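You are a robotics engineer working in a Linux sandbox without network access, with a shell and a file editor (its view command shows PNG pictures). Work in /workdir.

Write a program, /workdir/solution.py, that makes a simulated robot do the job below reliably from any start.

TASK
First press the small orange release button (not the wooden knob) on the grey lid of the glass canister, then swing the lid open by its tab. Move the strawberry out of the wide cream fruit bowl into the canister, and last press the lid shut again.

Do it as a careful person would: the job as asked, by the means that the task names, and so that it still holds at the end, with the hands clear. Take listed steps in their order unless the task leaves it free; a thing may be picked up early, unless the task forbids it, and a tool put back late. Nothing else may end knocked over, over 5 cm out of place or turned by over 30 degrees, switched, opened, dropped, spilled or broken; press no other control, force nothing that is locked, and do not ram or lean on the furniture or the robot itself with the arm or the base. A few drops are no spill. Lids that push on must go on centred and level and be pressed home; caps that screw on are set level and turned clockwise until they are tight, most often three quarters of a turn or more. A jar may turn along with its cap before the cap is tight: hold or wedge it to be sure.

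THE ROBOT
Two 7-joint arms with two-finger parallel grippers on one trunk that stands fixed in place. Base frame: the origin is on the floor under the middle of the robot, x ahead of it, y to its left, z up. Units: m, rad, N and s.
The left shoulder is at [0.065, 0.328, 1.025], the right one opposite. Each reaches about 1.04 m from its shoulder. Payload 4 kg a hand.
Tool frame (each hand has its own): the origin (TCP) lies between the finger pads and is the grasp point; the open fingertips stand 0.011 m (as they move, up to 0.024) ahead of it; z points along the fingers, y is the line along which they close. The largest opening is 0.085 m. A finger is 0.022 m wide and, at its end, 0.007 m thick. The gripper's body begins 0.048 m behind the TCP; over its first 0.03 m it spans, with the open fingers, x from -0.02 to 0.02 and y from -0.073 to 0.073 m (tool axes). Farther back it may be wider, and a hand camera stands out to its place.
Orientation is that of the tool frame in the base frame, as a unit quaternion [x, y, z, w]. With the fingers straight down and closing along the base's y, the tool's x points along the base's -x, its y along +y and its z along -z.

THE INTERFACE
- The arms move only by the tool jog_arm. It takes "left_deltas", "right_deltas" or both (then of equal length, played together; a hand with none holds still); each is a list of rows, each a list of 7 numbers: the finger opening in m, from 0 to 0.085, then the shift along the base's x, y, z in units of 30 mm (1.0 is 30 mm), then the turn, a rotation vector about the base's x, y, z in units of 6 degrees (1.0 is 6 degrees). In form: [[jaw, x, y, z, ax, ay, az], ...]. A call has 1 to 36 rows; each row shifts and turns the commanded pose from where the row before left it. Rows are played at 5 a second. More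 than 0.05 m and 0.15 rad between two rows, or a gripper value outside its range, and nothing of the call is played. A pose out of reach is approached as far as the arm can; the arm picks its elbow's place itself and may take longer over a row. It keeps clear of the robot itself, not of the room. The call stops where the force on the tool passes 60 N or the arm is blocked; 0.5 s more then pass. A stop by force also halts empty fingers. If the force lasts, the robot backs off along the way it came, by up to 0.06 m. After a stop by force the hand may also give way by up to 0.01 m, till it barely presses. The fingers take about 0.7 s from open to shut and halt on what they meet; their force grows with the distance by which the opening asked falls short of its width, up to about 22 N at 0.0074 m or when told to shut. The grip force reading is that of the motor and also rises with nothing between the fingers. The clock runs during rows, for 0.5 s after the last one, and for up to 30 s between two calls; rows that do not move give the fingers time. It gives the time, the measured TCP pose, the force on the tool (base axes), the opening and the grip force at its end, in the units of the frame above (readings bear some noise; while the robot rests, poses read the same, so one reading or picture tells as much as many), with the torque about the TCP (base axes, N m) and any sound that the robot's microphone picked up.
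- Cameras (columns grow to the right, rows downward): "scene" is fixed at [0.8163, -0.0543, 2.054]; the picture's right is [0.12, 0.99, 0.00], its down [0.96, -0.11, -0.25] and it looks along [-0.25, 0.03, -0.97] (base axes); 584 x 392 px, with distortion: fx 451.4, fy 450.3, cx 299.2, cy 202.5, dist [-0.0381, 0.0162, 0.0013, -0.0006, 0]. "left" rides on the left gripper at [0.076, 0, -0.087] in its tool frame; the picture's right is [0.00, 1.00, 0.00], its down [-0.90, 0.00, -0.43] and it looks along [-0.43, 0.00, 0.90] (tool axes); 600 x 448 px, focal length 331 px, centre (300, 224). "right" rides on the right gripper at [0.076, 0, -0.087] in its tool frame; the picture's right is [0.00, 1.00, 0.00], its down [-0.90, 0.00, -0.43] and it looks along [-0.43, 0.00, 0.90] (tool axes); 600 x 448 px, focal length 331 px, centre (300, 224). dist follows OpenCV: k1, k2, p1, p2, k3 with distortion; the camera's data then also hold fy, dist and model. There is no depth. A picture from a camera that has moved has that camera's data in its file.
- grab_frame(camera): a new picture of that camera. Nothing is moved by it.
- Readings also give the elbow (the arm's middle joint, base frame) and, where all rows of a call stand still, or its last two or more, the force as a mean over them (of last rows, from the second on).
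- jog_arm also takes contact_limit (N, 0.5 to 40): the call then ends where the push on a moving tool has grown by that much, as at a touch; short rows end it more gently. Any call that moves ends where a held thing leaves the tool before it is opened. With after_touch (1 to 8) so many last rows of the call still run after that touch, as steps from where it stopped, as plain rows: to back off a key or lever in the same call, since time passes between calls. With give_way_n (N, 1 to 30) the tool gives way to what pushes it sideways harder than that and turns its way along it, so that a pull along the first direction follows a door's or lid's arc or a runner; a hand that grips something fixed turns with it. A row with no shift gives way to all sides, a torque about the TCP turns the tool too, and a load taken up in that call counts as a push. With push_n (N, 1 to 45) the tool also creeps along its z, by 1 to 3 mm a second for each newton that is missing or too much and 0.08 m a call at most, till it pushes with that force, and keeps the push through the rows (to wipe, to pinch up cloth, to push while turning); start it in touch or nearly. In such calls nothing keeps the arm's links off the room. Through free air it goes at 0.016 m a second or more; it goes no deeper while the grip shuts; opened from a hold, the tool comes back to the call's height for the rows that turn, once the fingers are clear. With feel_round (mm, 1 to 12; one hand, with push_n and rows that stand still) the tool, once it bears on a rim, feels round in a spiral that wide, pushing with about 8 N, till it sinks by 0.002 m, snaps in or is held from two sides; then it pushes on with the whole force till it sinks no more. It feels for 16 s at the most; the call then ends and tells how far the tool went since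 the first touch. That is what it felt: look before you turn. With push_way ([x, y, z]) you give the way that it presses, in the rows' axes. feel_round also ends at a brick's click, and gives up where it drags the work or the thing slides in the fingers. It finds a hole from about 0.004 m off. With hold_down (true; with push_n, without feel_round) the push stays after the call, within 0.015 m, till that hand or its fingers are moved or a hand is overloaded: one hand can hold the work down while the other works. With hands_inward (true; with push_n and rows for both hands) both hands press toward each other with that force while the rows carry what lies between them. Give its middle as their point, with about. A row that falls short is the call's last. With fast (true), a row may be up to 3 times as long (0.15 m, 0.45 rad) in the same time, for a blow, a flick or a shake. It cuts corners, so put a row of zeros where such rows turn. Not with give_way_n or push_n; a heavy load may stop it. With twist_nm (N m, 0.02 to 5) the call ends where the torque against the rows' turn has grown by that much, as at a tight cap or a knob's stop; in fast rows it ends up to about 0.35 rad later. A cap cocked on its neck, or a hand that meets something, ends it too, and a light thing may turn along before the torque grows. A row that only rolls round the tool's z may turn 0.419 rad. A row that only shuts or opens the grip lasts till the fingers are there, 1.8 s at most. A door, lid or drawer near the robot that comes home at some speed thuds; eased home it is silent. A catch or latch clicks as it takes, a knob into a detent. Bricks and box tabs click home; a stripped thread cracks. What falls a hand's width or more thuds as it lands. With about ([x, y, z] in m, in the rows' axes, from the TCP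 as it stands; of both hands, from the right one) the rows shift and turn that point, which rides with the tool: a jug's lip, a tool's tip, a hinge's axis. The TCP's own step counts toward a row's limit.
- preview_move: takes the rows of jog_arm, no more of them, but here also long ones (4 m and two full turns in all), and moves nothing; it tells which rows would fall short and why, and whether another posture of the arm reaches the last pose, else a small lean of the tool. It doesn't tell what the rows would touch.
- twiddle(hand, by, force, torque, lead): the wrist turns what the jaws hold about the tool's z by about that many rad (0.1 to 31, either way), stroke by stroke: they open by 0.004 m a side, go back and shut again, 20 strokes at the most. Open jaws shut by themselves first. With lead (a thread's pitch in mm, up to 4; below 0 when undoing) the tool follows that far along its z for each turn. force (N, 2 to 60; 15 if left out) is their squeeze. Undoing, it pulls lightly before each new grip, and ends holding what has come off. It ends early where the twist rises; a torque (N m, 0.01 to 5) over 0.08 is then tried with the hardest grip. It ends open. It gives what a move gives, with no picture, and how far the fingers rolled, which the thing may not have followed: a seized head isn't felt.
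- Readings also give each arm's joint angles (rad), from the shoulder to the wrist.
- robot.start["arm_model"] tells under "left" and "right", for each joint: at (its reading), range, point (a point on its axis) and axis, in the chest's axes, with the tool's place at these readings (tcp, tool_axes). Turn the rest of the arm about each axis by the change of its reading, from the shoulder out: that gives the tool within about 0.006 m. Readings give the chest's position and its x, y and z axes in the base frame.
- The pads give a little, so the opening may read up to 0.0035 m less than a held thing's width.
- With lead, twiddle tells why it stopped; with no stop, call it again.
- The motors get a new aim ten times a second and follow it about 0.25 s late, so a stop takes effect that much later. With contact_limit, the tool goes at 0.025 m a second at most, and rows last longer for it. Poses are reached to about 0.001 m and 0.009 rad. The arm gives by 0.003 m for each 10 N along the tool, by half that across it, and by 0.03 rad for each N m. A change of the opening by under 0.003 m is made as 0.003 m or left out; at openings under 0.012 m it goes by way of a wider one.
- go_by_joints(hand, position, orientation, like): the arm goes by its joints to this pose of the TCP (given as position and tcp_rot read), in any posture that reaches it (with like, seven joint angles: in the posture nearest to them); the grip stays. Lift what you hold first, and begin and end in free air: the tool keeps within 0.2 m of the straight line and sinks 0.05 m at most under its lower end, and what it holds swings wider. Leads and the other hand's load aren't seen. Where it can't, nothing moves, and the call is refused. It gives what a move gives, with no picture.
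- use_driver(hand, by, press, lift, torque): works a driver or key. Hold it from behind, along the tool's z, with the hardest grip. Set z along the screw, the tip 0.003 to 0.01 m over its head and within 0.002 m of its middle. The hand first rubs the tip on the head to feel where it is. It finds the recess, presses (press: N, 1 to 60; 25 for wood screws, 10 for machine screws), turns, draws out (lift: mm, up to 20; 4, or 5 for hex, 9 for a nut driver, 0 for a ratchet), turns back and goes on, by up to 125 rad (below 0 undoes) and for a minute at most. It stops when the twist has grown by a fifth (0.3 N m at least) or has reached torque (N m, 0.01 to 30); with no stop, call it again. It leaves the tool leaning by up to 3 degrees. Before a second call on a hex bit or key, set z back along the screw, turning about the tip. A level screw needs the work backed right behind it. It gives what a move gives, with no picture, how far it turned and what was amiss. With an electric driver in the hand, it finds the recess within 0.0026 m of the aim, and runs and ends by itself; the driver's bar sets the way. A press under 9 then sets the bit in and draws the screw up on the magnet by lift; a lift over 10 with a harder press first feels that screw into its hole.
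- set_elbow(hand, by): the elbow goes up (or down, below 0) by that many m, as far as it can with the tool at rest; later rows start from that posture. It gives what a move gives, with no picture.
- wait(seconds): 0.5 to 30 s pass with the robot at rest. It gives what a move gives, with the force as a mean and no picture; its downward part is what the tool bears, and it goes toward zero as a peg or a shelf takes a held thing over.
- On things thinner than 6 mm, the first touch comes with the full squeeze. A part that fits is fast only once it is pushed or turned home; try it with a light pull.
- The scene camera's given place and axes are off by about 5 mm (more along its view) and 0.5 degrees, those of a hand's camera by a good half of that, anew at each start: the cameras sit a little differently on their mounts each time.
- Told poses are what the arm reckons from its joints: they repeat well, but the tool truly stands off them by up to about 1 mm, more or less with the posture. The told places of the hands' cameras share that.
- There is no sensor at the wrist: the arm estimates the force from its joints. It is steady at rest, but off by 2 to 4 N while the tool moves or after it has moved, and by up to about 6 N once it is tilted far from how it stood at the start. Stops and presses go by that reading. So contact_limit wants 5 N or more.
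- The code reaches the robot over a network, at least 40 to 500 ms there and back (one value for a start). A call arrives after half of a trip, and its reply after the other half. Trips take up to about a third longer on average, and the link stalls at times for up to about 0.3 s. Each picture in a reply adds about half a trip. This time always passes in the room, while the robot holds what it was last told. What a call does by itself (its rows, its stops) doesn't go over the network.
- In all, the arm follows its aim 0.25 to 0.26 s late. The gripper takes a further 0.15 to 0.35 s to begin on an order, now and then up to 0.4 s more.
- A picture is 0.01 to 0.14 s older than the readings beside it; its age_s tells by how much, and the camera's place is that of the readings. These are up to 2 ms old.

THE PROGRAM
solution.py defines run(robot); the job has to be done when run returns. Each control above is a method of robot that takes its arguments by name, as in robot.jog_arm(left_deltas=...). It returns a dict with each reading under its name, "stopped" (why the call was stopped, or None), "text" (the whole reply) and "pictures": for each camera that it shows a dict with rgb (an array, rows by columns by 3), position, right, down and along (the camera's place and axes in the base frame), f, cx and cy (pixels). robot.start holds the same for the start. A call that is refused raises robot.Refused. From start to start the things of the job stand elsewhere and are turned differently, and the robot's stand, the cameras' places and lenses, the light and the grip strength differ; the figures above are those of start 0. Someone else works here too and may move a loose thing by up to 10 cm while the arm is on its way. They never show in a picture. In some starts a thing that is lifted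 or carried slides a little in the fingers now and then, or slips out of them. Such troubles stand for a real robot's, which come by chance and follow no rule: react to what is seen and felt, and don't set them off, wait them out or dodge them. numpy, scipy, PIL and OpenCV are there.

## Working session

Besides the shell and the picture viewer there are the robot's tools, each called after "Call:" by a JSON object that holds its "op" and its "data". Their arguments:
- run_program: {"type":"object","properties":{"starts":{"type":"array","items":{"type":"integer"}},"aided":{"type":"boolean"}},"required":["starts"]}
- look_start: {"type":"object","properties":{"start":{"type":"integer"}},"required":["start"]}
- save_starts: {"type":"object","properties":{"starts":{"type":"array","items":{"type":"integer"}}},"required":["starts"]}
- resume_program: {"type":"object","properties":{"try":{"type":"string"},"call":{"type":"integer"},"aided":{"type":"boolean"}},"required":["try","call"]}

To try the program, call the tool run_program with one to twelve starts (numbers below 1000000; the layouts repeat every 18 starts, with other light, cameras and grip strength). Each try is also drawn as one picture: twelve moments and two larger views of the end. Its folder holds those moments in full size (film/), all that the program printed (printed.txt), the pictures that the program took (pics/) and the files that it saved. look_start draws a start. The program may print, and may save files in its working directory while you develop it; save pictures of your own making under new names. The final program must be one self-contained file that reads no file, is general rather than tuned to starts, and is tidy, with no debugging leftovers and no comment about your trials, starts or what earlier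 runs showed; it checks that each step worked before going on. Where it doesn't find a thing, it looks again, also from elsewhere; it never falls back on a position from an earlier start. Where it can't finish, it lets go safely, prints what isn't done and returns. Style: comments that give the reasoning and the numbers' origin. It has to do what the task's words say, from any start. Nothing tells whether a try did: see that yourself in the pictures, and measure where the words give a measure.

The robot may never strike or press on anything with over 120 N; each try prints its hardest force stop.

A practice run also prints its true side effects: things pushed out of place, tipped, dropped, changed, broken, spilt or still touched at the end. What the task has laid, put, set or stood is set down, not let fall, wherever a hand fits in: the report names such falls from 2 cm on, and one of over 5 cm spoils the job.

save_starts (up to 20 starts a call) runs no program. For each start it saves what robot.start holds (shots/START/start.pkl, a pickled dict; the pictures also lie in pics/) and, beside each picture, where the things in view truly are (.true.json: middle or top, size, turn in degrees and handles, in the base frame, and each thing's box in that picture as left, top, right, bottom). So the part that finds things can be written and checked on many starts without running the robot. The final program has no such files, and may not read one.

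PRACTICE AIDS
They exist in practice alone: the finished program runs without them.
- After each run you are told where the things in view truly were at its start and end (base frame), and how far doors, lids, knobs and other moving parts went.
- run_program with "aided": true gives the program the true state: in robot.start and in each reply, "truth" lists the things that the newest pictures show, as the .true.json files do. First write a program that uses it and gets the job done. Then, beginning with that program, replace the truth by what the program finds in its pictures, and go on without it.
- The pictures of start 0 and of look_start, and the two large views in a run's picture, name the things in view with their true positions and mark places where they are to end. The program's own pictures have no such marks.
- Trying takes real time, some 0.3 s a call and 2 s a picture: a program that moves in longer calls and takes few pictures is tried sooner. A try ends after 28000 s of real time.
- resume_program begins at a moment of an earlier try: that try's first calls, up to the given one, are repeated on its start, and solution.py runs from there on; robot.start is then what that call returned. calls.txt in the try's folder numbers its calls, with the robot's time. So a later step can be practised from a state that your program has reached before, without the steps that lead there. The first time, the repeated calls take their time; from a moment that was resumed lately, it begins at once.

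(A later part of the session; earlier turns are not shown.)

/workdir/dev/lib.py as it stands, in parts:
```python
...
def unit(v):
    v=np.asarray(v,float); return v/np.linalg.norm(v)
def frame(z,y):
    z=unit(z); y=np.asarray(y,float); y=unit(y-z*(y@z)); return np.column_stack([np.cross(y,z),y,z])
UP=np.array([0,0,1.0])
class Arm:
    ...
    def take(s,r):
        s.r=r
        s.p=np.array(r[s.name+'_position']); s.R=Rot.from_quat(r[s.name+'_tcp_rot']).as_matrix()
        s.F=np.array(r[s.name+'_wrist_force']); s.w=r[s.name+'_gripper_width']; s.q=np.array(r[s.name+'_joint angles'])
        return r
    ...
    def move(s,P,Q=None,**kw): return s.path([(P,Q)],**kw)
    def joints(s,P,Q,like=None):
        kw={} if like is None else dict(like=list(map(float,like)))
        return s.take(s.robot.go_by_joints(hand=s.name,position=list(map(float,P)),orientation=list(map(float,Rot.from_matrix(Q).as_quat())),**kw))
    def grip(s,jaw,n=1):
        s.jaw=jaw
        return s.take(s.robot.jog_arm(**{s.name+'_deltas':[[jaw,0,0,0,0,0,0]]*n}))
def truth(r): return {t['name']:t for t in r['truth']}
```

Call:
{"op": "run_program", "data": {"starts": [0], "aided": true}}

```text
start 0: the program ran to its end; ended at 32 s after 15 calls; force stops 0; side effects: none; picture: runs/002_start0/film.png
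truly, at the start (base frame, m): canister vent button middle [0.712, 0.076, 1.067], slid to -0.0 (shut 0.0, open 0.003); canister lid middle [0.675, 0.092, 1.055], turned to -0.0 degrees (shut 0.0, open 100.0); hulled strawberry middle [0.893, -0.045, 0.936], turned -135.0 degrees; vacuum canister middle [0.675, 0.093, 0.979], turned 12.0 degrees; canister pump middle [0.671, 0.108, 1.115], slid to -0.0 (shut 0.0, open 0.028)
truly, at the end (base frame, m): canister vent button middle [0.712, 0.076, 1.067], slid to -0.0 (shut 0.0, open 0.003); canister lid middle [0.675, 0.092, 1.055], turned to -0.0 degrees (shut 0.0, open 100.0); hulled strawberry middle [0.893, -0.045, 0.936], turned -135.0 degrees; vacuum canister middle [0.675, 0.093, 0.979], turned 12.0 degrees; canister pump middle [0.671, 0.108, 1.115], slid to -0.0 (shut 0.0, open 0.028)
truly, parts that move: canister vent button slides from 0 (shut) to 3 (open) mm: -0 at the start, -0 to -0 on the way, -0 at the end; canister lid turns from 0 (shut) to 100 (open) degrees: -0 at the start, -0 to -0 on the way, -0 at the end; canister pump slides from 0 (shut) to 28 (open) mm: -0 at the start, -0 to -0 on the way, -0 at the end
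, [0.0, 0.0, 1.0]]
dict_keys(['stopped', 'text', 'taken', 'truth', 'pictures']) taken
clock: 6.3
left_position: [0.5138, 0.218, 1.2362]
left_tcp_rot: [0.001, 1.0, -0.001, 0.004]
left_wrist_force: [1.2, 1.7, 0.2]
left_mean force: [1.25, 1.67, 0.24]
left_torque: [-0.32, 0.16, -0.04]
left_gripper_width: 0.0
left_finger_force: 17.8
left_joint angles: [3.06, -0.499, 2.431, 0.661, 0.361, 2.053, 2.754]
left_elbow: [0.2589, 0.3299, 1.3959]
right_position: [0.3738, -0.3359, 1.1295]
right_tcp_rot: [0.001, 1.0, 0.0, 0.0]
right_wrist_force: [-0.7, 0.1, 0.8]
right_mean force: [-0.7, 0.06, 0.72]
right_torque: [0.13, -0.08, 0.03]
right_gripper_width: 0.0851
right_finger_force: 0.1
right_joint angles: [2.007, -0.698, 1.075, 1.618, 0.628, 1.843, 2.283]
right_elbow: [0.1801, -0.568, 1.3511]
left joints allow a turn about the tool's z of: [0.349, -5.76]
chest position: [0.0002, 0.0, 1.0247]
chest axes: [[1.0, 0.0, 0.0], [0.0, 1.0, 0.0], [0.0, 0.0, 1.0]]
clock: 22.9
left_position: [0.5055, 0.0921, 1.1052]
left_tcp_rot: [0.82, 0.001, 0.573, -0.001]
left_wrist_force: [0.3, 2.3, -0.7]
left_torque: [0.01, 0.05, -0.37]
left_gripper_width: 0.0
left_finger_force: 17.4
left_joint angles: [1.103, 0.161, 0.126, 2.222, 1.738, 0.902, -2.339]
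left_elbow: [0.0961, 0.2711, 1.4402]
right_position: [0.3738, -0.3359, 1.1295]
right_tcp_rot: [0.001, 1.0, 0.0, 0.0]
right_wrist_force: [0.3, 0.3, 0.4]
right_torque: [0.08, -0.09, 0.08]
right_gripper_width: 0.0851
right_finger_force: 0.0
right_joint angles: [2.007, -0.698, 1.075, 1.618, 0.628, 1.843, 2.283]
right_elbow: [0.1801, -0.568, 1.3511]
chest position: [0.0002, 0.0, 1.0247]
chest axes: [[1.0, 0.0, 0.0], [0.0, 1.0, 0.0], [0.0, 0.0, 1.0]]
clock: 27.4
left_position: [0.5052, 0.0921, 1.0747]
left_tcp_rot: [0.707, -0.002, 0.707, 0.002]
left_wrist_force: [1.2, 3.2, -0.5]
left_torque: [0.04, 0.2, -0.52]
left_gripper_width: 0.0
left_finger_force: 17.3
left_joint angles: [0.74, 0.595, -0.414, 2.407, 2.089, 1.684, -2.875]
left_elbow: [0.237, 0.1771, 1.3752]
right_position: [0.3738, -0.3359, 1.1294]
right_tcp_rot: [0.001, 1.0, 0.0, 0.0]
right_wrist_force: [-1.4, -0.1, 1.4]
right_torque: [0.12, -0.33, 0.07]
right_gripper_width: 0.0851
right_finger_force: 0.0
right_joint angles: [2.007, -0.698, 1.075, 1.618, 0.628, 1.843, 2.283]
right_elbow: [0.1801, -0.568, 1.3511]
chest position: [0.0002, 0.0, 1.0247]
chest axes: [[1.0, 0.0, 0.0], [0.0, 1.0, 0.0], [0.0, 0.0, 1.0]]
refused it found no way there; nothing moved
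refused it found no way there; nothing moved
```

```bash
cd /workdir/runs/002_start0; ls . pics film; cat calls.txt; head -70 printed.txt
```

```text
.:
calls.txt
film
film.png
pics
printed.txt
solution.py

film:
00_0s.png
01_0s.png
02_6s.png
03_6s.png
04_23s.png
05_23s.png
06_31s.png
07_31s.png
08_32s.png
09_32s.png
10_32s.png
11_32s.png

pics:
000_left.json
000_left.png
000_right.json
000_right.png
000_scene.json
000_scene.png
003_left.json
003_left.png
006_left.json
006_left.png
010_left.json
010_left.png
013_left.json
013_left.png
018_scene.json
018_scene.png
1 1.7 s jog_arm
2 4.1 s jog_arm
3 4.4 s grab_frame
4 6.3 s jog_arm
5 6.6 s grab_frame
6 8.2 s jog_arm
7 22.9 s go_by_joints
8 23.3 s grab_frame
9 24.6 s jog_arm
10 27.4 s go_by_joints
11 27.6 s grab_frame
12 30.9 s jog_arm
13 31.7 s grab_frame
[{'name': 'canister vent button', 'centre': [0.712, 0.076, 1.067], 'handles': [[0.712, 0.076, 1.069]], 'moves': 'slides', 'axis': [0.0, 0.0, -1.0], 'now': -0.0, 'shut_open': [0.0, 0.003]}, {'name': 'canister lid', 'centre': [0.675, 0.092, 1.055], 'handles': [[0.691, 0.018, 1.055]], 'moves': 'turns', 'axis': [-0.98, -0.22, 0.0], 'pivot': [0.66, 0.158, 1.053], 'now': -0.0, 'shut_open': [0.0, 100.0]}, {'name': 'hulled strawberry', 'centre': [0.893, -0.045, 0.936], 'size': [0.029, 0.029, 0.033], 'yaw': -135.0, 'tilt': 0, 'foot_top_z': [0.92, 0.953]}, {'name': 'vacuum canister', 'centre': [0.675, 0.093, 0.979], 'size': [0.12, 0.118, 0.13], 'yaw': 12.0, 'tilt': 0, 'foot_top_z': [0.914, 1.044]}, {'name': 'canister pump', 'centre': [0.671, 0.108, 1.115], 'handles': [[0.671, 0.108, 1.121]], 'moves': 'slides', 'axis': [0.0, 0.0, -1.0], 'now': -0.0, 'shut_open': [0.0, 0.028]}]
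clock: 1.7
left_position: [0.4006, 0.3306, 1.2498]
left_tcp_rot: [0.0, 1.0, -0.001, -0.001]
left_wrist_force: [0.9, 0.4, -0.6]
left_torque: [-0.09, 0.15, -0.03]
left_gripper_width: 0.0851
left_finger_force: 0.0
left_joint angles: [2.133, -0.419, 1.438, 1.101, 0.468, 2.051, 2.663]
left_elbow: [0.1572, 0.4639, 1.4118]
right_position: [0.3738, -0.3358, 1.1295]
right_tcp_rot: [0.001, 1.0, 0.0, 0.0]
right_wrist_force: [0.7, 0.4, 2.2]
right_torque: [0.02, 0.09, 0.02]
right_gripper_width: 0.0851
right_finger_force: 0.1
right_joint angles: [2.007, -0.698, 1.075, 1.618, 0.628, 1.843, 2.283]
right_elbow: [0.1801, -0.5671, 1.3509]
left joints allow a turn about the tool's z of: [0.349, -6.109]
chest position: [0.0002, 0.0, 1.0247]
chest axes: [[1.0, 0.0, 0.0], [0.0, 1.0, 0.0], [0.0, 0.0, 1.0]]
dict_keys(['stopped', 'text', 'clock', 'left_position', 'left_tcp_rot', 'left_wrist_force', 'left_torque', 'left_gripper_width', 'left_finger_force', 'left_joint angles', 'left_elbow', 'right_position', 'right_tcp_rot', 'right_wrist_force', 'right_torque', 'right_gripper_width', 'right_finger_force', 'right_joint angles', 'right_elbow', "left joints allow a turn about the tool's z of", 'chest position', 'chest axes', 'truth', 'pictures']) dict_keys([])
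clock: 4.1
left_position: [0.514, 0.2177, 1.236]
left_tcp_rot: [0.001, 1.0, -0.001, 0.003]
left_wrist_force: [1.5, 1.5, -0.3]
left_torque: [-0.29, 0.21, -0.08]
left_gripper_width: 0.0851
left_finger_force: 0.1
left_joint angles: [3.061, -0.501, 2.431, 0.66, 0.363, 2.054, 2.754]
left_elbow: [0.259, 0.329, 1.3962]
left hand out of reach, approached as far as the arm can: row 6 (row 6: joint 1, 6 at its end (1 is at the shoulder); short by 0.011 m and 0.0 rad)
right_position: [0.3737, -0.336, 1.1295]
right_tcp_rot: [0.001, 1.0, 0.0, 0.0]
right_wrist_force: [-0.7, 0.1, 0.8]
right_torque: [0.11, -0.1, 0.03]
right_gripper_width: 0.0851
right_finger_force: 0.1
right_joint angles: [2.007, -0.698, 1.075, 1.618, 0.628, 1.843, 2.283]
right_elbow: [0.1801, -0.568, 1.3511]
left joints allow a turn about the tool's z of: [0.349, -5.76]
chest position: [0.0002, 0.0, 1.0247]
chest axes: [[1.0, -0.0001, 0.0], [0.0001, 1.0, 0.0], [0.0, 0.0, 1.0]]
dict_keys(['stopped', 'text', 'taken', 'truth', 'pictures']) taken
clock: 6.3
left_position: [0.5138, 0.218, 1.2362]
left_tcp_rot: [0.001, 1.0, -0.001, 0.004]
left_wrist_force: [1.2, 1.7, 0.2]
left_mean force: [1.25, 1.67, 0.24]
left_torque: [-0.32, 0.16, -0.04]
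left_gripper_width: 0.0
left_finger_force: 17.8
left_joint angles: [3.06, -0.499, 2.431, 0.661, 0.361, 2.053, 2.754]
left_elbow: [0.2589, 0.3299, 1.3959]
right_position: [0.3738, -0.3359, 1.1295]
right_tcp_rot: [0.001, 1.0, 0.0, 0.0]
right_wrist_force: [-0.7, 0.1, 0.8]
right_mean force: [-0.7, 0.06, 0.72]
right_torque: [0.13, -0.08, 0.03]
right_gripper_width: 0.0851
right_finger_force: 0.1
right_joint angles: [2.007, -0.698, 1.075, 1.618, 0.628, 1.843, 2.283]
right_elbow: [0.1801, -0.568, 1.3511]
left joints allow a turn about the tool's z of: [0.349, -5.76]
chest position: [0.0002, 0.0, 1.0247]
chest axes: [[1.0, 0.0, 0.0], [0.0, 1.0, 0.0], [0.0, 0.0, 1.0]]
clock: 22.9
left_position: [0.5055, 0.0921, 1.1052]
left_tcp_rot: [0.82, 0.001, 0.573, -0.001]
left_wrist_force: [0.3, 2.3, -0.7]
```

View /workdir/runs/002_start0/film.png

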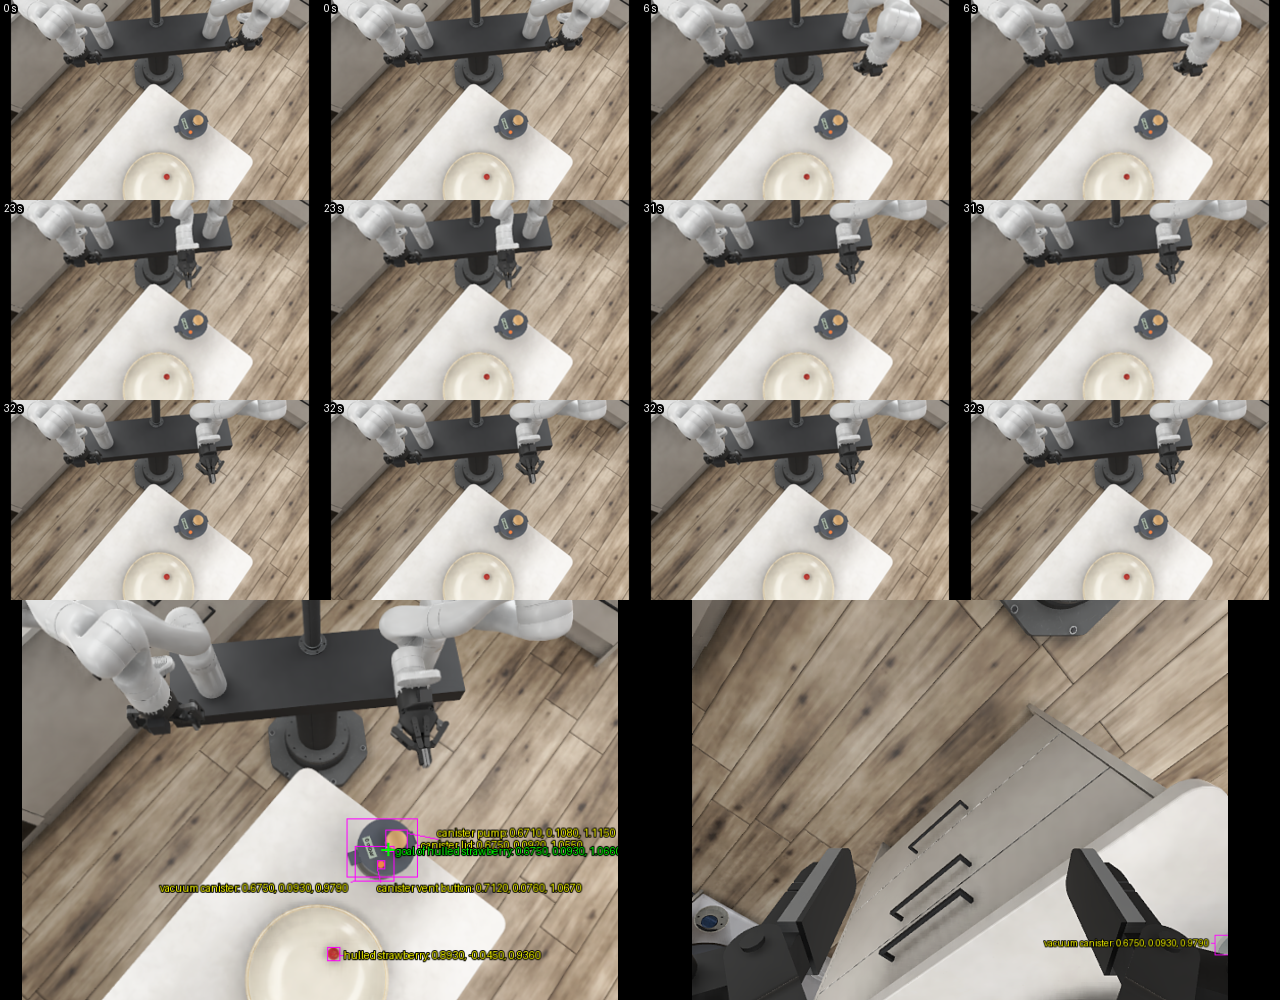

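```bash
cd /workdir; cat > dev/mont.py <<'E'
import sys
from PIL import Image, ImageDraw
out=sys.argv[1]; cols=int(sys.argv[2]); sc=float(sys.argv[3]); fs=sys.argv[4:]
ims=[Image.open(f).convert('RGB') for f in fs]
w=int(max(i.width for i in ims)*sc); h=int(max(i.height for i in ims)*sc)
W=Image.new('RGB',(w*cols,h*((len(ims)+cols-1)//cols)))
for k,(im,f) in enumerate(zip(ims,fs)):
    im=im.resize((int(im.width*sc),int(im.height*sc)),Image.BICUBIC)
    ImageDraw.Draw(im).text((4,4),f.replace('runs/','').replace('pics/',''),fill=(255,0,255))
    W.paste(im,((k%cols)*w,(k//cols)*h))
W.save(out)
E
python3 dev/mont.py dev/z.png 2 1.4 runs/002_start0/pics/0{03,06,10,13}_left.png
```

```text
(no output)
```

View /workdir/dev/z.png

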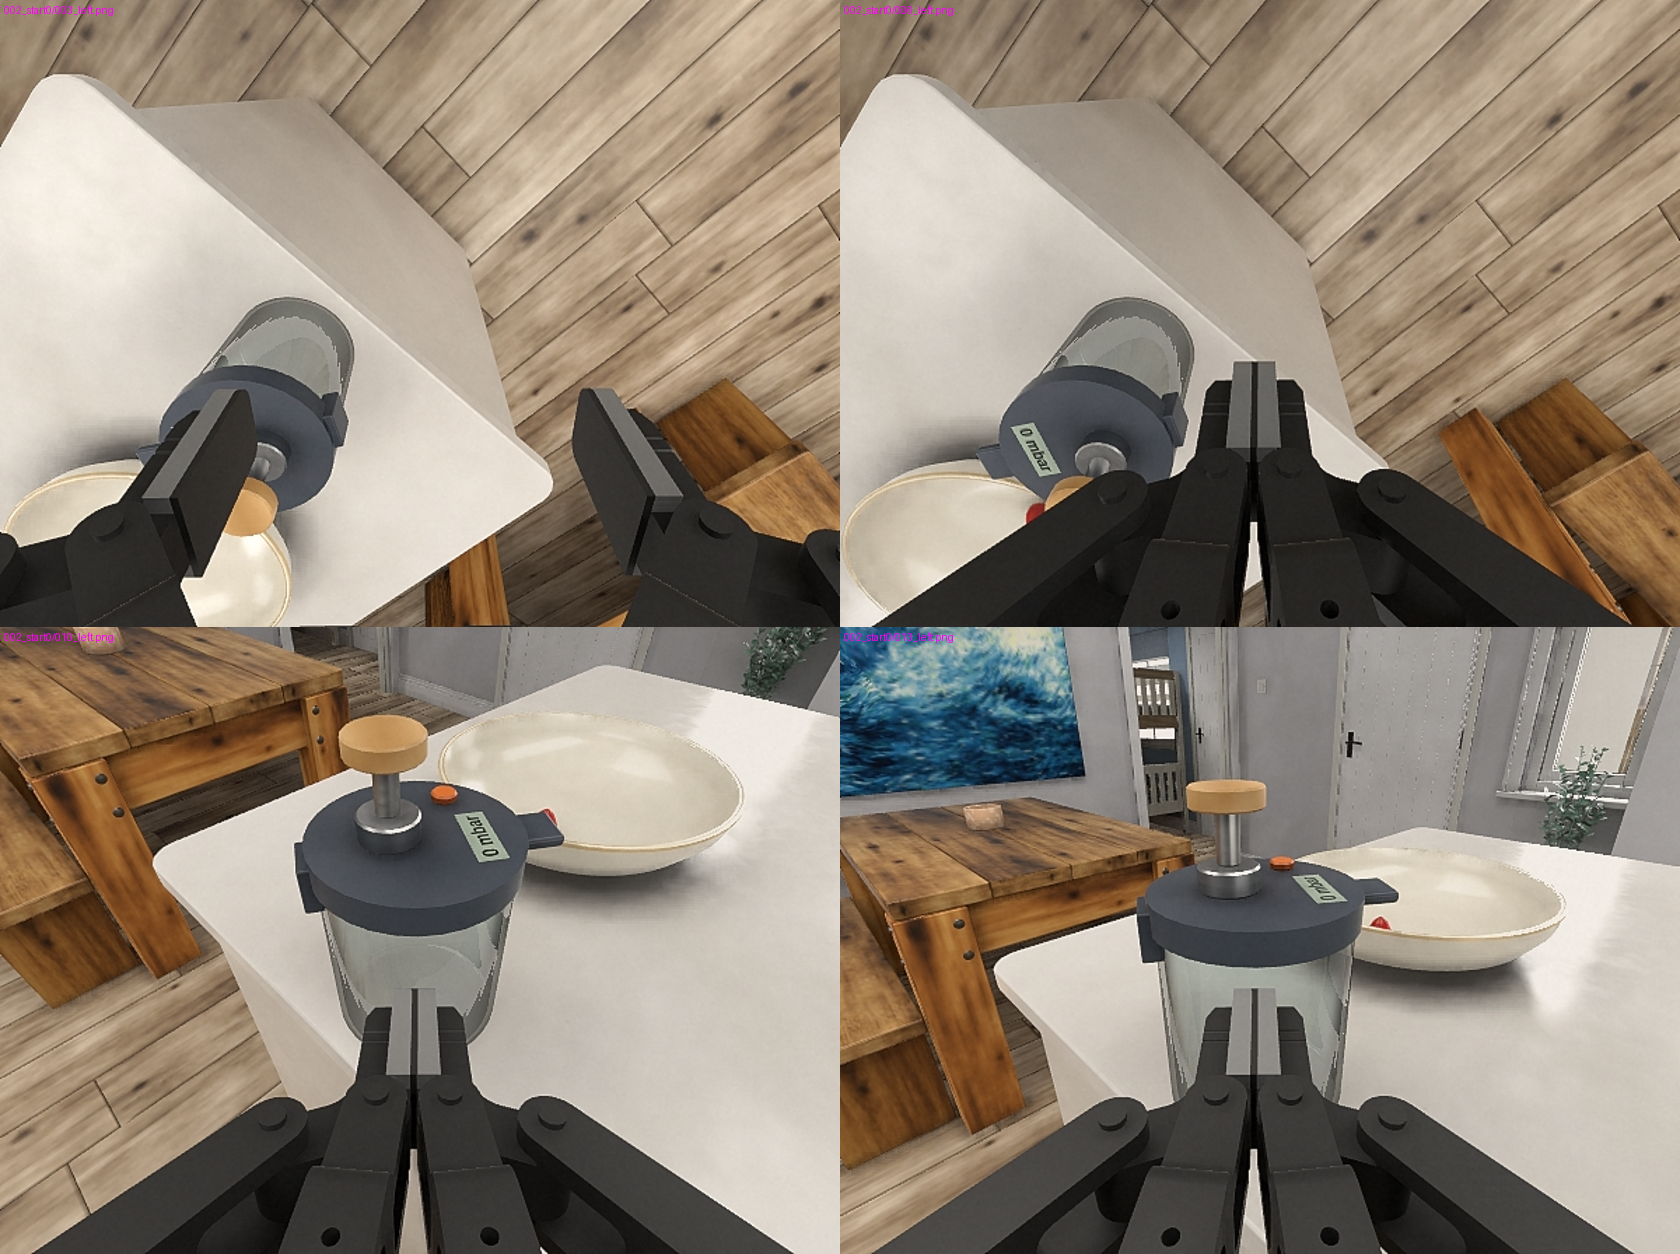

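```bash
cd /workdir; cat > dev/kin.py <<'E'
class Chain:
    def __init__(s,start,name):
        m=start['arm_model'][name]
        C=np.array(start['chest axes']).T; o=np.array(start['chest position'])
        s.q0=np.array(m['at']); s.lo,s.hi=np.array(m['range']).T
        s.pt=np.array(m['point'])@C.T+o
        a=np.array(m['axis'])@C.T; s.ax=a/np.linalg.norm(a,axis=1,keepdims=True)
        s.tcp=C@np.array(m['tcp'])+o
        s.R0=Rot.from_matrix(C@np.array(m['tool_axes']).T).as_matrix()
        s.K=np.array([np.cross(np.eye(3),a) for a in s.ax]); s.K2=s.K@s.K
    def fk(s,q):
        q=np.atleast_2d(q); n=len(q); d=q-s.q0
        R=np.tile(np.eye(3),(n,1,1)); t=np.zeros((n,3)); pts=np.empty((n,7,3)); axs=np.empty((n,7,3))
        for j in range(7):
            pts[:,j]=R@s.pt[j]+t; axs[:,j]=R@s.ax[j]
            R=R@(np.eye(3)+np.sin(d[:,j])[:,None,None]*s.K[j]+(1-np.cos(d[:,j]))[:,None,None]*s.K2[j])
            t=pts[:,j]-R@s.pt[j]
        return R@s.tcp+t,R@s.R0,pts,axs
    def ik(s,P,Q,q,it=60,rest=None):
        q=np.atleast_2d(q).copy()
        for k in range(it):
            p,R,pts,axs=s.fk(q)
            e=np.concatenate([P-p,0.3*Rot.from_matrix(Q@R.transpose(0,2,1)).as_rotvec()],1)
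            J=np.concatenate([np.cross(axs,p[:,None]-pts),0.3*axs],2).transpose(0,2,1)
            Ji=J.transpose(0,2,1)@np.linalg.inv(J@J.transpose(0,2,1)+2e-4*np.eye(6))
            dq=(Ji@e[...,None])[...,0]
            if rest is not None and k<it-10:
                g=0.2*(rest-q)*[0,0,1,0,0,0,0]; dq+=g-(Ji@J@g[...,None])[...,0]
            dq*=np.minimum(1,0.4/np.abs(dq).max(1,keepdims=True).clip(1e-9))
            q=np.clip(q+dq,s.lo+0.03,s.hi-0.03)
        return q,np.linalg.norm(e,axis=1)
E
cat dev/lib.py dev/kin.py > dev/t.py; cat >> dev/t.py <<'E'
np.set_printoptions(precision=3,suppress=True,linewidth=200)
d=pickle.load(open('shots/0/start.pkl','rb'))
L=Chain(d,'left');R=Chain(d,'right')
for q in ([1.103, 0.161, 0.126, 2.222, 1.738, 0.902, -2.339],[0.74, 0.595, -0.414, 2.407, 2.089, 1.684, -2.875],[3.061, -0.501, 2.431, 0.66, 0.363, 2.054, 2.754]):
    p,Q,pts,ax=L.fk(q); print(p,Rot.from_matrix(Q).as_quat(),pts[0,3])
for C in (L,R):
  for q in ([0,0,0,0,0,0,0],[0,0.3,0,1.3,0,0.8,0],[0,0.3,0,1.3,0,0.8,-1.57],[0,0.3,0,1.3,0,0.8,1.57],[0.5,0.3,0,1.3,0,0.8,1.57]):
    p,Q,pts,ax=C.fk(q); print(q,p,'x',Q[0,:,0],'z',Q[0,:,2]); 
  print(C.fk([0]*7)[2],C.fk([0]*7)[3])
E
python3 dev/t.py
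```

```text
[[0.506 0.092 1.105]] [[ 0.82   0.001  0.573 -0.001]] [0.096 0.271 1.44 ]
[[0.505 0.092 1.074]] [[ 0.707 -0.     0.707  0.   ]] [0.237 0.177 1.375]
[[0.514 0.218 1.236]] [[ 0.001  1.    -0.001  0.003]] [0.259 0.329 1.396]
[0, 0, 0, 0, 0, 0, 0] [[0.06  0.329 2.069]] x [-1. -0. -0.] z [-0.  0.  1.]
[0, 0.3, 0, 1.3, 0, 0.8, 0] [[0.708 0.329 1.189]] x [0.737 0.    0.676] z [ 0.676  0.    -0.737]
[0, 0.3, 0, 1.3, 0, 0.8, -1.57] [[0.708 0.329 1.189]] x [0.    1.    0.001] z [ 0.676  0.    -0.737]
[0, 0.3, 0, 1.3, 0, 0.8, 1.57] [[0.708 0.329 1.189]] x [ 0.001 -1.     0.001] z [ 0.676  0.    -0.737]
[0.5, 0.3, 0, 1.3, 0, 0.8, 1.57] [[0.628 0.018 1.189]] x [-0.479 -0.878  0.001] z [ 0.593 -0.324 -0.737]
[[[0.06  0.33  0.896]
  [0.06  0.335 1.025]
  [0.06  0.342 1.235]
  [0.06  0.335 1.445]
  [0.06  0.329 1.654]
  [0.06  0.329 1.76 ]
  [0.06  0.329 1.927]]] [[[ 0.  0. -1.]
  [ 0.  1.  0.]
  [-0.  0.  1.]
  [ 0.  1. -0.]
  [-0.  0.  1.]
  [-0.  1. -0.]
  [-0.  0.  1.]]]
[0, 0, 0, 0, 0, 0, 0] [[ 0.06  -0.329  2.069]] x [-1.  0. -0.] z [-0.  0.  1.]
[0, 0.3, 0, 1.3, 0, 0.8, 0] [[ 0.708 -0.329  1.189]] x [0.737 0.    0.676] z [ 0.676  0.    -0.737]
[0, 0.3, 0, 1.3, 0, 0.8, -1.57] [[ 0.708 -0.329  1.189]] x [ 0.001 -1.     0.001] z [ 0.676  0.    -0.737]
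[0, 0.3, 0, 1.3, 0, 0.8, 1.57] [[ 0.708 -0.329  1.189]] x [0. 1. 0.] z [ 0.676  0.    -0.737]
[0.5, 0.3, 0, 1.3, 0, 0.8, 1.57] [[ 0.628 -0.018  1.189]] x [-0.479  0.878  0.   ] z [ 0.593  0.324 -0.737]
[[[ 0.06  -0.33   0.896]
  [ 0.06  -0.335  1.025]
  [ 0.06  -0.342  1.235]
  [ 0.06  -0.335  1.445]
  [ 0.06  -0.329  1.654]
  [ 0.06  -0.329  1.76 ]
  [ 0.06  -0.329  1.927]]] [[[ 0.  0.  1.]
  [-0.  1.  0.]
  [-0.  0. -1.]
  [-0.  1.  0.]
  [ 0.  0. -1.]
  [ 0.  1. -0.]
  [ 0. -0. -1.]]]
```

```bash
cd /workdir; cat > dev/geo.py <<'E'
def tip_z(w):
    return -0.033+np.sqrt(0.0575**2-(w/2-0.0055)**2)
def hand_balls(w):
    tip=tip_z(w); yf=w/2+0.0077; zf=tip-0.0445
    a=np.arctan2(zf+0.0775,yf-0.0132)-0.8716
    drv=np.array([0.0306+0.0317*np.cos(a-0.119),-0.0835+0.0317*np.sin(a-0.119)])
    B=[]
    def bar(p,q,xs,r,n):
        for t in np.linspace(0,1,n):
            y,z=np.asarray(p)*(1-t)+np.asarray(q)*t
            for x in xs:
                for s in (-1,1): B.append((x,s*y,z,r))
    bar((w/2+0.0035,tip-0.0035),(w/2+0.0035,tip-0.034),(-0.0075,0,0.0075),0.004,6)
    ntip=len(B)
    bar((w/2+0.008,tip-0.014),(w/2+0.010,tip-0.036),(-0.005,0.005),0.006,4)
    bar((yf,zf),(0.0132,-0.0775),(-0.013,0.013),0.007,5)
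    bar((yf+0.018,zf-0.0065),drv,(-0.007,0.007),0.007,6)
    bar((yf+0.008,zf+0.004),(yf+0.008,zf+0.004),(-0.007,0.007),0.008,1)
    bar(drv,(0.0306,-0.0835),(0,),0.012,3)
    bar((0.016,-0.088),(0.016,-0.088),(-0.008,0.008),0.026,1)
    B+=[(0,0,-0.11,0.044),(0,0,-0.14,0.044),(0,0,-0.18,0.046),(0,0,-0.22,0.046),(0,0,-0.265,0.048),(0,0,-0.31,0.06)]
    B+=[(0.082,y,-0.102,0.028) for y in(-0.012,0.012)]+[(0.05,0,-0.115,0.025)]
    B+=[(0.056,y,z,0.03) for y in(-0.025,0.025) for z in (-0.165,-0.2)]
    return np.array(B),ntip
def sd_cyl(p,c,r,z0,z1):
    a=np.hypot(p[...,0]-c[0],p[...,1]-c[1])-r; b=np.abs(p[...,2]-(z0+z1)/2)-(z1-z0)/2
    return np.hypot(np.maximum(a,0),np.maximum(b,0))+np.minimum(np.maximum(a,b),0)
def sd_box(p,lo,hi):
    d=np.abs(p-(np.array(lo)+hi)/2)-(np.array(hi)-lo)/2
    return np.linalg.norm(np.maximum(d,0),axis=-1)+np.minimum(d.max(-1),0)
E
cat > dev/e2.py <<'E'
def run(robot):
    np.set_printoptions(precision=4,suppress=True,linewidth=200)
    T=truth(robot.start)
    lid=T['canister lid'];c=np.array(lid['centre']);tab=np.array(lid['handles'][0]);pv=np.array(lid['pivot'])
    u=unit((tab-pv)*[1,1,0]); v=np.cross(UP,u)
    btn=np.array(T['canister vent button']['handles'][0])
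    L=Arm(robot,'left'); A=Arm(robot,'right'); C=Chain(robot.start,'right')
    def st(tag,pic=False):
        r=robot.grab_frame(camera='left') if pic else A.r
        T=truth(r)
        print(tag,'p',A.p,'F',A.F,'w',A.w,'stop',A.r['stopped'],'q',A.q,[ (k,T[k].get('now'),T[k]['centre'],T[k].get('tilt')) for k in T if k in('canister lid','canister vent button','vacuum canister')])
        print('    ',[l for l in A.r['text'].split('\n') if not l.startswith(('left_','right_','chest','clock')) and 'joints allow' not in l])
    def go(A,C,P,Q):
        q,e=C.ik(P,Q,[0,0.3,0,1.3,0,0.8,0],rest=np.zeros(7)); print('ik',q,e)
        A.joints(P,Q,like=q[0]); print('got',A.q,A.r['clock'])
    # the left hand watches
    CL=Chain(robot.start,'left')
    L.move(L.p+[0,0,0.1])
    z=unit([0.8,-0.5,-0.05]); go(L,CL,np.array([0.52,0.19,1.05]),frame(z,np.cross(z,UP)))
    A.grip(0.0)
    A.move(A.p+[0,0,0.1])
    d=unit([0.35,0.9,0]); th=np.radians(35); z=d*np.sin(th)-UP*np.cos(th)
    Q=frame(z,np.cross(z,UP))
    edge=np.array([-0.009,0,0.024])
    P=btn-Q@edge
    go(A,C,P+UP*0.08-d*0.05,Q)
    A.move(P+UP*0.012); st('above',True); robot.grab_frame(camera='right')
    for k in range(12):
        A.move(A.p*[1,1,0]+UP*(P[2]+0.002-0.001*k)); 
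        A.take(robot.wait(seconds=0.5)); st(f'press {k}',k%3==0)
        if A.F[2]>25: break
    A.move(P+UP*0.03); st('up',True)
    A.move(P+UP*0.08-d*0.05)
    A.grip(0.025)
    Q=frame(v,np.cross(v,u))
    G=tab+u*0.002-v*0.008
    go(A,C,G-v*0.10+u*0.03+UP*0.08,Q)
    A.move(G-v*0.07,Q); st('pre',True); robot.grab_frame(camera='right')
    A.move(G,Q,contact_limit=8); st('in',True); robot.grab_frame(camera='right')
    A.grip(0.014); st('fork',True)
    for al in [1,2,3,4,5,6,8,10,15,20,30,45,60,75,90,95]:
        M=Rot.from_rotvec(-v*np.radians(al)).as_matrix()
        A.move(pv+M@(G-pv),M@Q); st(f'al {al}',True)
        if np.linalg.norm(A.F)>25: break
    A.grip(0.04); st('released',True)
    A.move(A.p-v*0.07); st('out',True); robot.grab_frame(camera='right')
E
cat dev/lib.py dev/kin.py dev/geo.py dev/e2.py > solution.py
```

```text
(no output)
```

Call:
{"op": "run_program", "data": {"starts": [0], "aided": true}}

```text
start 0: the program crashed; ended at 2 s after 2 calls; force stops 0; side effects: none; picture: runs/003_start0/film.png
truly, at the start (base frame, m): canister vent button middle [0.712, 0.076, 1.067], slid to -0.0 (shut 0.0, open 0.003); canister lid middle [0.675, 0.092, 1.055], turned to -0.0 degrees (shut 0.0, open 100.0); hulled strawberry middle [0.893, -0.045, 0.936], turned -135.0 degrees; vacuum canister middle [0.675, 0.093, 0.979], turned 12.0 degrees; canister pump middle [0.671, 0.108, 1.115], slid to -0.0 (shut 0.0, open 0.028)
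truly, at the end (base frame, m): canister vent button middle [0.712, 0.076, 1.067], slid to -0.0 (shut 0.0, open 0.003); canister lid middle [0.675, 0.092, 1.055], turned to -0.0 degrees (shut 0.0, open 100.0); hulled strawberry middle [0.893, -0.045, 0.936], turned -135.0 degrees; vacuum canister middle [0.675, 0.093, 0.979], turned 12.0 degrees; canister pump middle [0.671, 0.108, 1.115], slid to -0.0 (shut 0.0, open 0.028)
truly, parts that move: canister vent button slides from 0 (shut) to 3 (open) mm: -0 at the start, -0 to -0 on the way, -0 at the end; canister lid turns from 0 (shut) to 100 (open) degrees: -0 at the start, -0 to -0 on the way, -0 at the end; canister pump slides from 0 (shut) to 28 (open) mm: -0 at the start, -0 to -0 on the way, -0 at the end
ik [[-0.1661  0.5484 -0.0533  2.5007  0.6764 -1.5563  0.0668]] [0.0826]
Traceback (most recent call last):
  File "solution.py", line 117, in run
    z=unit([0.8,-0.5,-0.05]); go(L,CL,np.array([0.52,0.19,1.05]),frame(z,np.cross(z,UP)))
                              ~~^^^^^^^^^^^^^^^^^^^^^^^^^^^^^^^^^^^^^^^^^^^^^^^^^^^^^^^^^
  File "solution.py", line 113, in go
    A.joints(P,Q,like=q[0]); print('got',A.q,A.r['clock'])
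    ~~~~~~~~^^^^^^^^^^^^^^^
  File "solution.py", line 33, in joints
    return s.take(s.robot.go_by_joints(hand=s.name,position=list(map(float,P)),orientation=list(map(float,Rot.from_matrix(Q).as_quat())),**kw))
                  ~~~~~~~~~~~~~~~~~~~~^^^^^^^^^^^^^^^^^^^^^^^^^^^^^^^^^^^^^^^^^^^^^^^^^^^^^^^^^^^^^^^^^^^^^^^^^^^^^^^^^^^^^^^^^^^^^^^^^^^^^^^^
Refused: it found no way there; nothing moved
```

```bash
cd /workdir; python3 - <<'E'
s=open('dev/e2.py').read()
s=s.replace("z=unit([0.8,-0.5,-0.05]); go(L,CL,np.array([0.52,0.19,1.05]),frame(z,np.cross(z,UP)))","z=unit([-0.1,-0.9,-0.1]); go(L,CL,np.array([0.72,0.30,1.10]),frame(z,np.cross(z,UP)))")
open('dev/e2.py','w').write(s)
E
cat dev/lib.py dev/kin.py dev/geo.py dev/e2.py > solution.py
cat dev/lib.py dev/kin.py > dev/t.py; cat >> dev/t.py <<'E'
np.set_printoptions(precision=3,suppress=True,linewidth=200)
d=pickle.load(open('shots/0/start.pkl','rb'))
L=Chain(d,'left');R=Chain(d,'right')
for P,z in (([0.72,0.30,1.10],[-0.1,-0.9,-0.1]),([0.66,0.3,1.10],[0.1,-0.9,-0.1]),([0.6,0.3,1.10],[0.3,-0.9,-0.1])):
    z=unit(z);print(L.ik(np.array(P),frame(z,np.cross(z,UP)),[0,0.3,0,1.3,0,0.8,0],rest=np.zeros(7)))
E
python3 dev/t.py
```

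```text
(array([[-0.399,  1.587,  0.097,  0.065, -1.729,  2.012,  1.224]]), array([0.158]))
(array([[-0.457,  0.959, -0.004,  1.048, -1.316,  1.83 ,  2.059]]), array([0.]))
(array([[-0.539,  0.723, -0.004,  1.571, -1.348,  1.658,  2.315]]), array([0.]))
```

```bash
cd /workdir; sed -i 's/z=unit(\[-0.1,-0.9,-0.1\]); go(L,CL,np.array(\[0.72,0.30,1.10\])/z=unit([0.35,-0.9,-0.1]); go(L,CL,np.array([0.56,0.29,1.09])/' dev/e2.py; cat dev/lib.py dev/kin.py dev/geo.py dev/e2.py > solution.py; grep -n "go(L" solution.py
```

```text
117:    z=unit([0.35,-0.9,-0.1]); go(L,CL,np.array([0.56,0.29,1.09]),frame(z,np.cross(z,UP)))
```

Call:
{"op": "run_program", "data": {"starts": [0], "aided": true}}

```text
start 0: the program ran to its end; ended at 102 s after 86 calls; force stops 0; side effects: vacuum canister was pushed out of place; picture: runs/004_start0/film.png
truly, at the start (base frame, m): canister vent button middle [0.712, 0.076, 1.067], slid to -0.0 (shut 0.0, open 0.003); canister lid middle [0.675, 0.092, 1.055], turned to -0.0 degrees (shut 0.0, open 100.0); hulled strawberry middle [0.893, -0.045, 0.936], turned -135.0 degrees; vacuum canister middle [0.675, 0.093, 0.979], turned 12.0 degrees; canister pump middle [0.671, 0.108, 1.115], slid to -0.0 (shut 0.0, open 0.028)
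truly, at the end (base frame, m): canister vent button middle [0.708, 0.014, 1.067], slid to -0.0 (shut 0.0, open 0.003); canister lid middle [0.676, 0.039, 1.055], turned to -0.0 degrees (shut 0.0, open 100.0); hulled strawberry middle [0.893, -0.045, 0.936], turned -135.0 degrees; vacuum canister middle [0.676, 0.04, 0.979], turned -2.0 degrees; canister pump middle [0.676, 0.055, 1.115], slid to -0.0 (shut 0.0, open 0.028)
truly, parts that move: canister vent button slides from 0 (shut) to 3 (open) mm: -0 at the start, -0 to 3 on the way, -0 at the end; canister lid turns from 0 (shut) to 100 (open) degrees: -0 at the start, -0 to 0.1 on the way, -0 at the end; canister pump slides from 0 (shut) to 28 (open) mm: -0 at the start, -0 to -0 on the way, -0 at the end
0, [0.708, 0.095, 1.087], None), ('canister lid', 0.0, [0.672, 0.105, 1.066], None), ('vacuum canister', None, [0.68, 0.076, 0.996], 24)]
     []
al 30 p [0.6804 0.0324 1.1276] F [ 1.2 -0.4  1.8] w 0.0141 stop None q [ 0.855  0.599  0.157  1.869 -0.637 -0.948 -0.735] [('canister vent button', -0.0, [0.709, 0.019, 1.068], None), ('canister lid', 0.0, [0.676, 0.043, 1.056], None), ('vacuum canister', None, [0.676, 0.042, 0.98], 1)]
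     []
al 45 p [0.6722 0.0602 1.1567] F [-0.1  1.3  1.5] w 0.0141 stop None q [ 0.956  0.569  0.23   1.803 -0.728 -0.864 -0.4  ] [('canister vent button', -0.0, [0.708, 0.014, 1.067], None), ('canister lid', -0.0, [0.676, 0.039, 1.055], None), ('vacuum canister', None, [0.676, 0.04, 0.979], 0)]
     []
al 60 p [0.6677 0.0871 1.1797] F [0.8 1.5 3.5] w 0.0141 stop None q [ 1.061  0.569  0.311  1.712 -0.867 -0.791 -0.033] [('canister vent button', -0.0, [0.708, 0.014, 1.067], None), ('canister lid', -0.0, [0.676, 0.039, 1.055], None), ('vacuum canister', None, [0.676, 0.04, 0.979], 0)]
     []
al 75 p [0.6602 0.1214 1.1944] F [0.5 2.1 1.1] w 0.0141 stop None q [ 1.152  0.593  0.382  1.627 -0.979 -0.74   0.323] [('canister vent button', -0.0, [0.708, 0.014, 1.067], None), ('canister lid', -0.0, [0.676, 0.039, 1.055], None), ('vacuum canister', None, [0.676, 0.04, 0.979], 0)]
     []
al 90 p [0.6516 0.158  1.1978] F [0.4 2.2 2.5] w 0.0141 stop None q [ 1.246  0.651  0.461  1.527 -1.124 -0.707  0.67 ] [('canister vent button', -0.0, [0.708, 0.014, 1.067], None), ('canister lid', -0.0, [0.676, 0.039, 1.055], None), ('vacuum canister', None, [0.676, 0.04, 0.979], 0)]
     []
al 95 p [0.6495 0.1697 1.1984] F [0.4 2.4 2.8] w 0.0141 stop None q [ 1.264  0.665  0.475  1.496 -1.161 -0.691  0.787] [('canister vent button', -0.0, [0.708, 0.014, 1.067], None), ('canister lid', -0.0, [0.676, 0.039, 1.055], None), ('vacuum canister', None, [0.676, 0.04, 0.979], 0)]
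     []
released p [0.6491 0.17   1.1982] F [0.1 2.2 2.4] w 0.04 stop None q [ 1.264  0.663  0.473  1.497 -1.159 -0.691  0.785] [('canister vent button', -0.0, [0.708, 0.014, 1.067], None), ('canister lid', -0.0, [0.676, 0.039, 1.055], None), ('vacuum canister', None, [0.676, 0.04, 0.979], 0)]
     []
out p [0.5802 0.1557 1.1983] F [1.4 2.3 3.3] w 0.04 stop None q [ 1.388  0.569  0.457  1.674 -1.178 -0.826  0.775] [('canister vent button', -0.0, [0.708, 0.014, 1.067], None), ('canister lid', -0.0, [0.676, 0.039, 1.055], None), ('vacuum canister', None, [0.676, 0.04, 0.979], 0)]
     []
```

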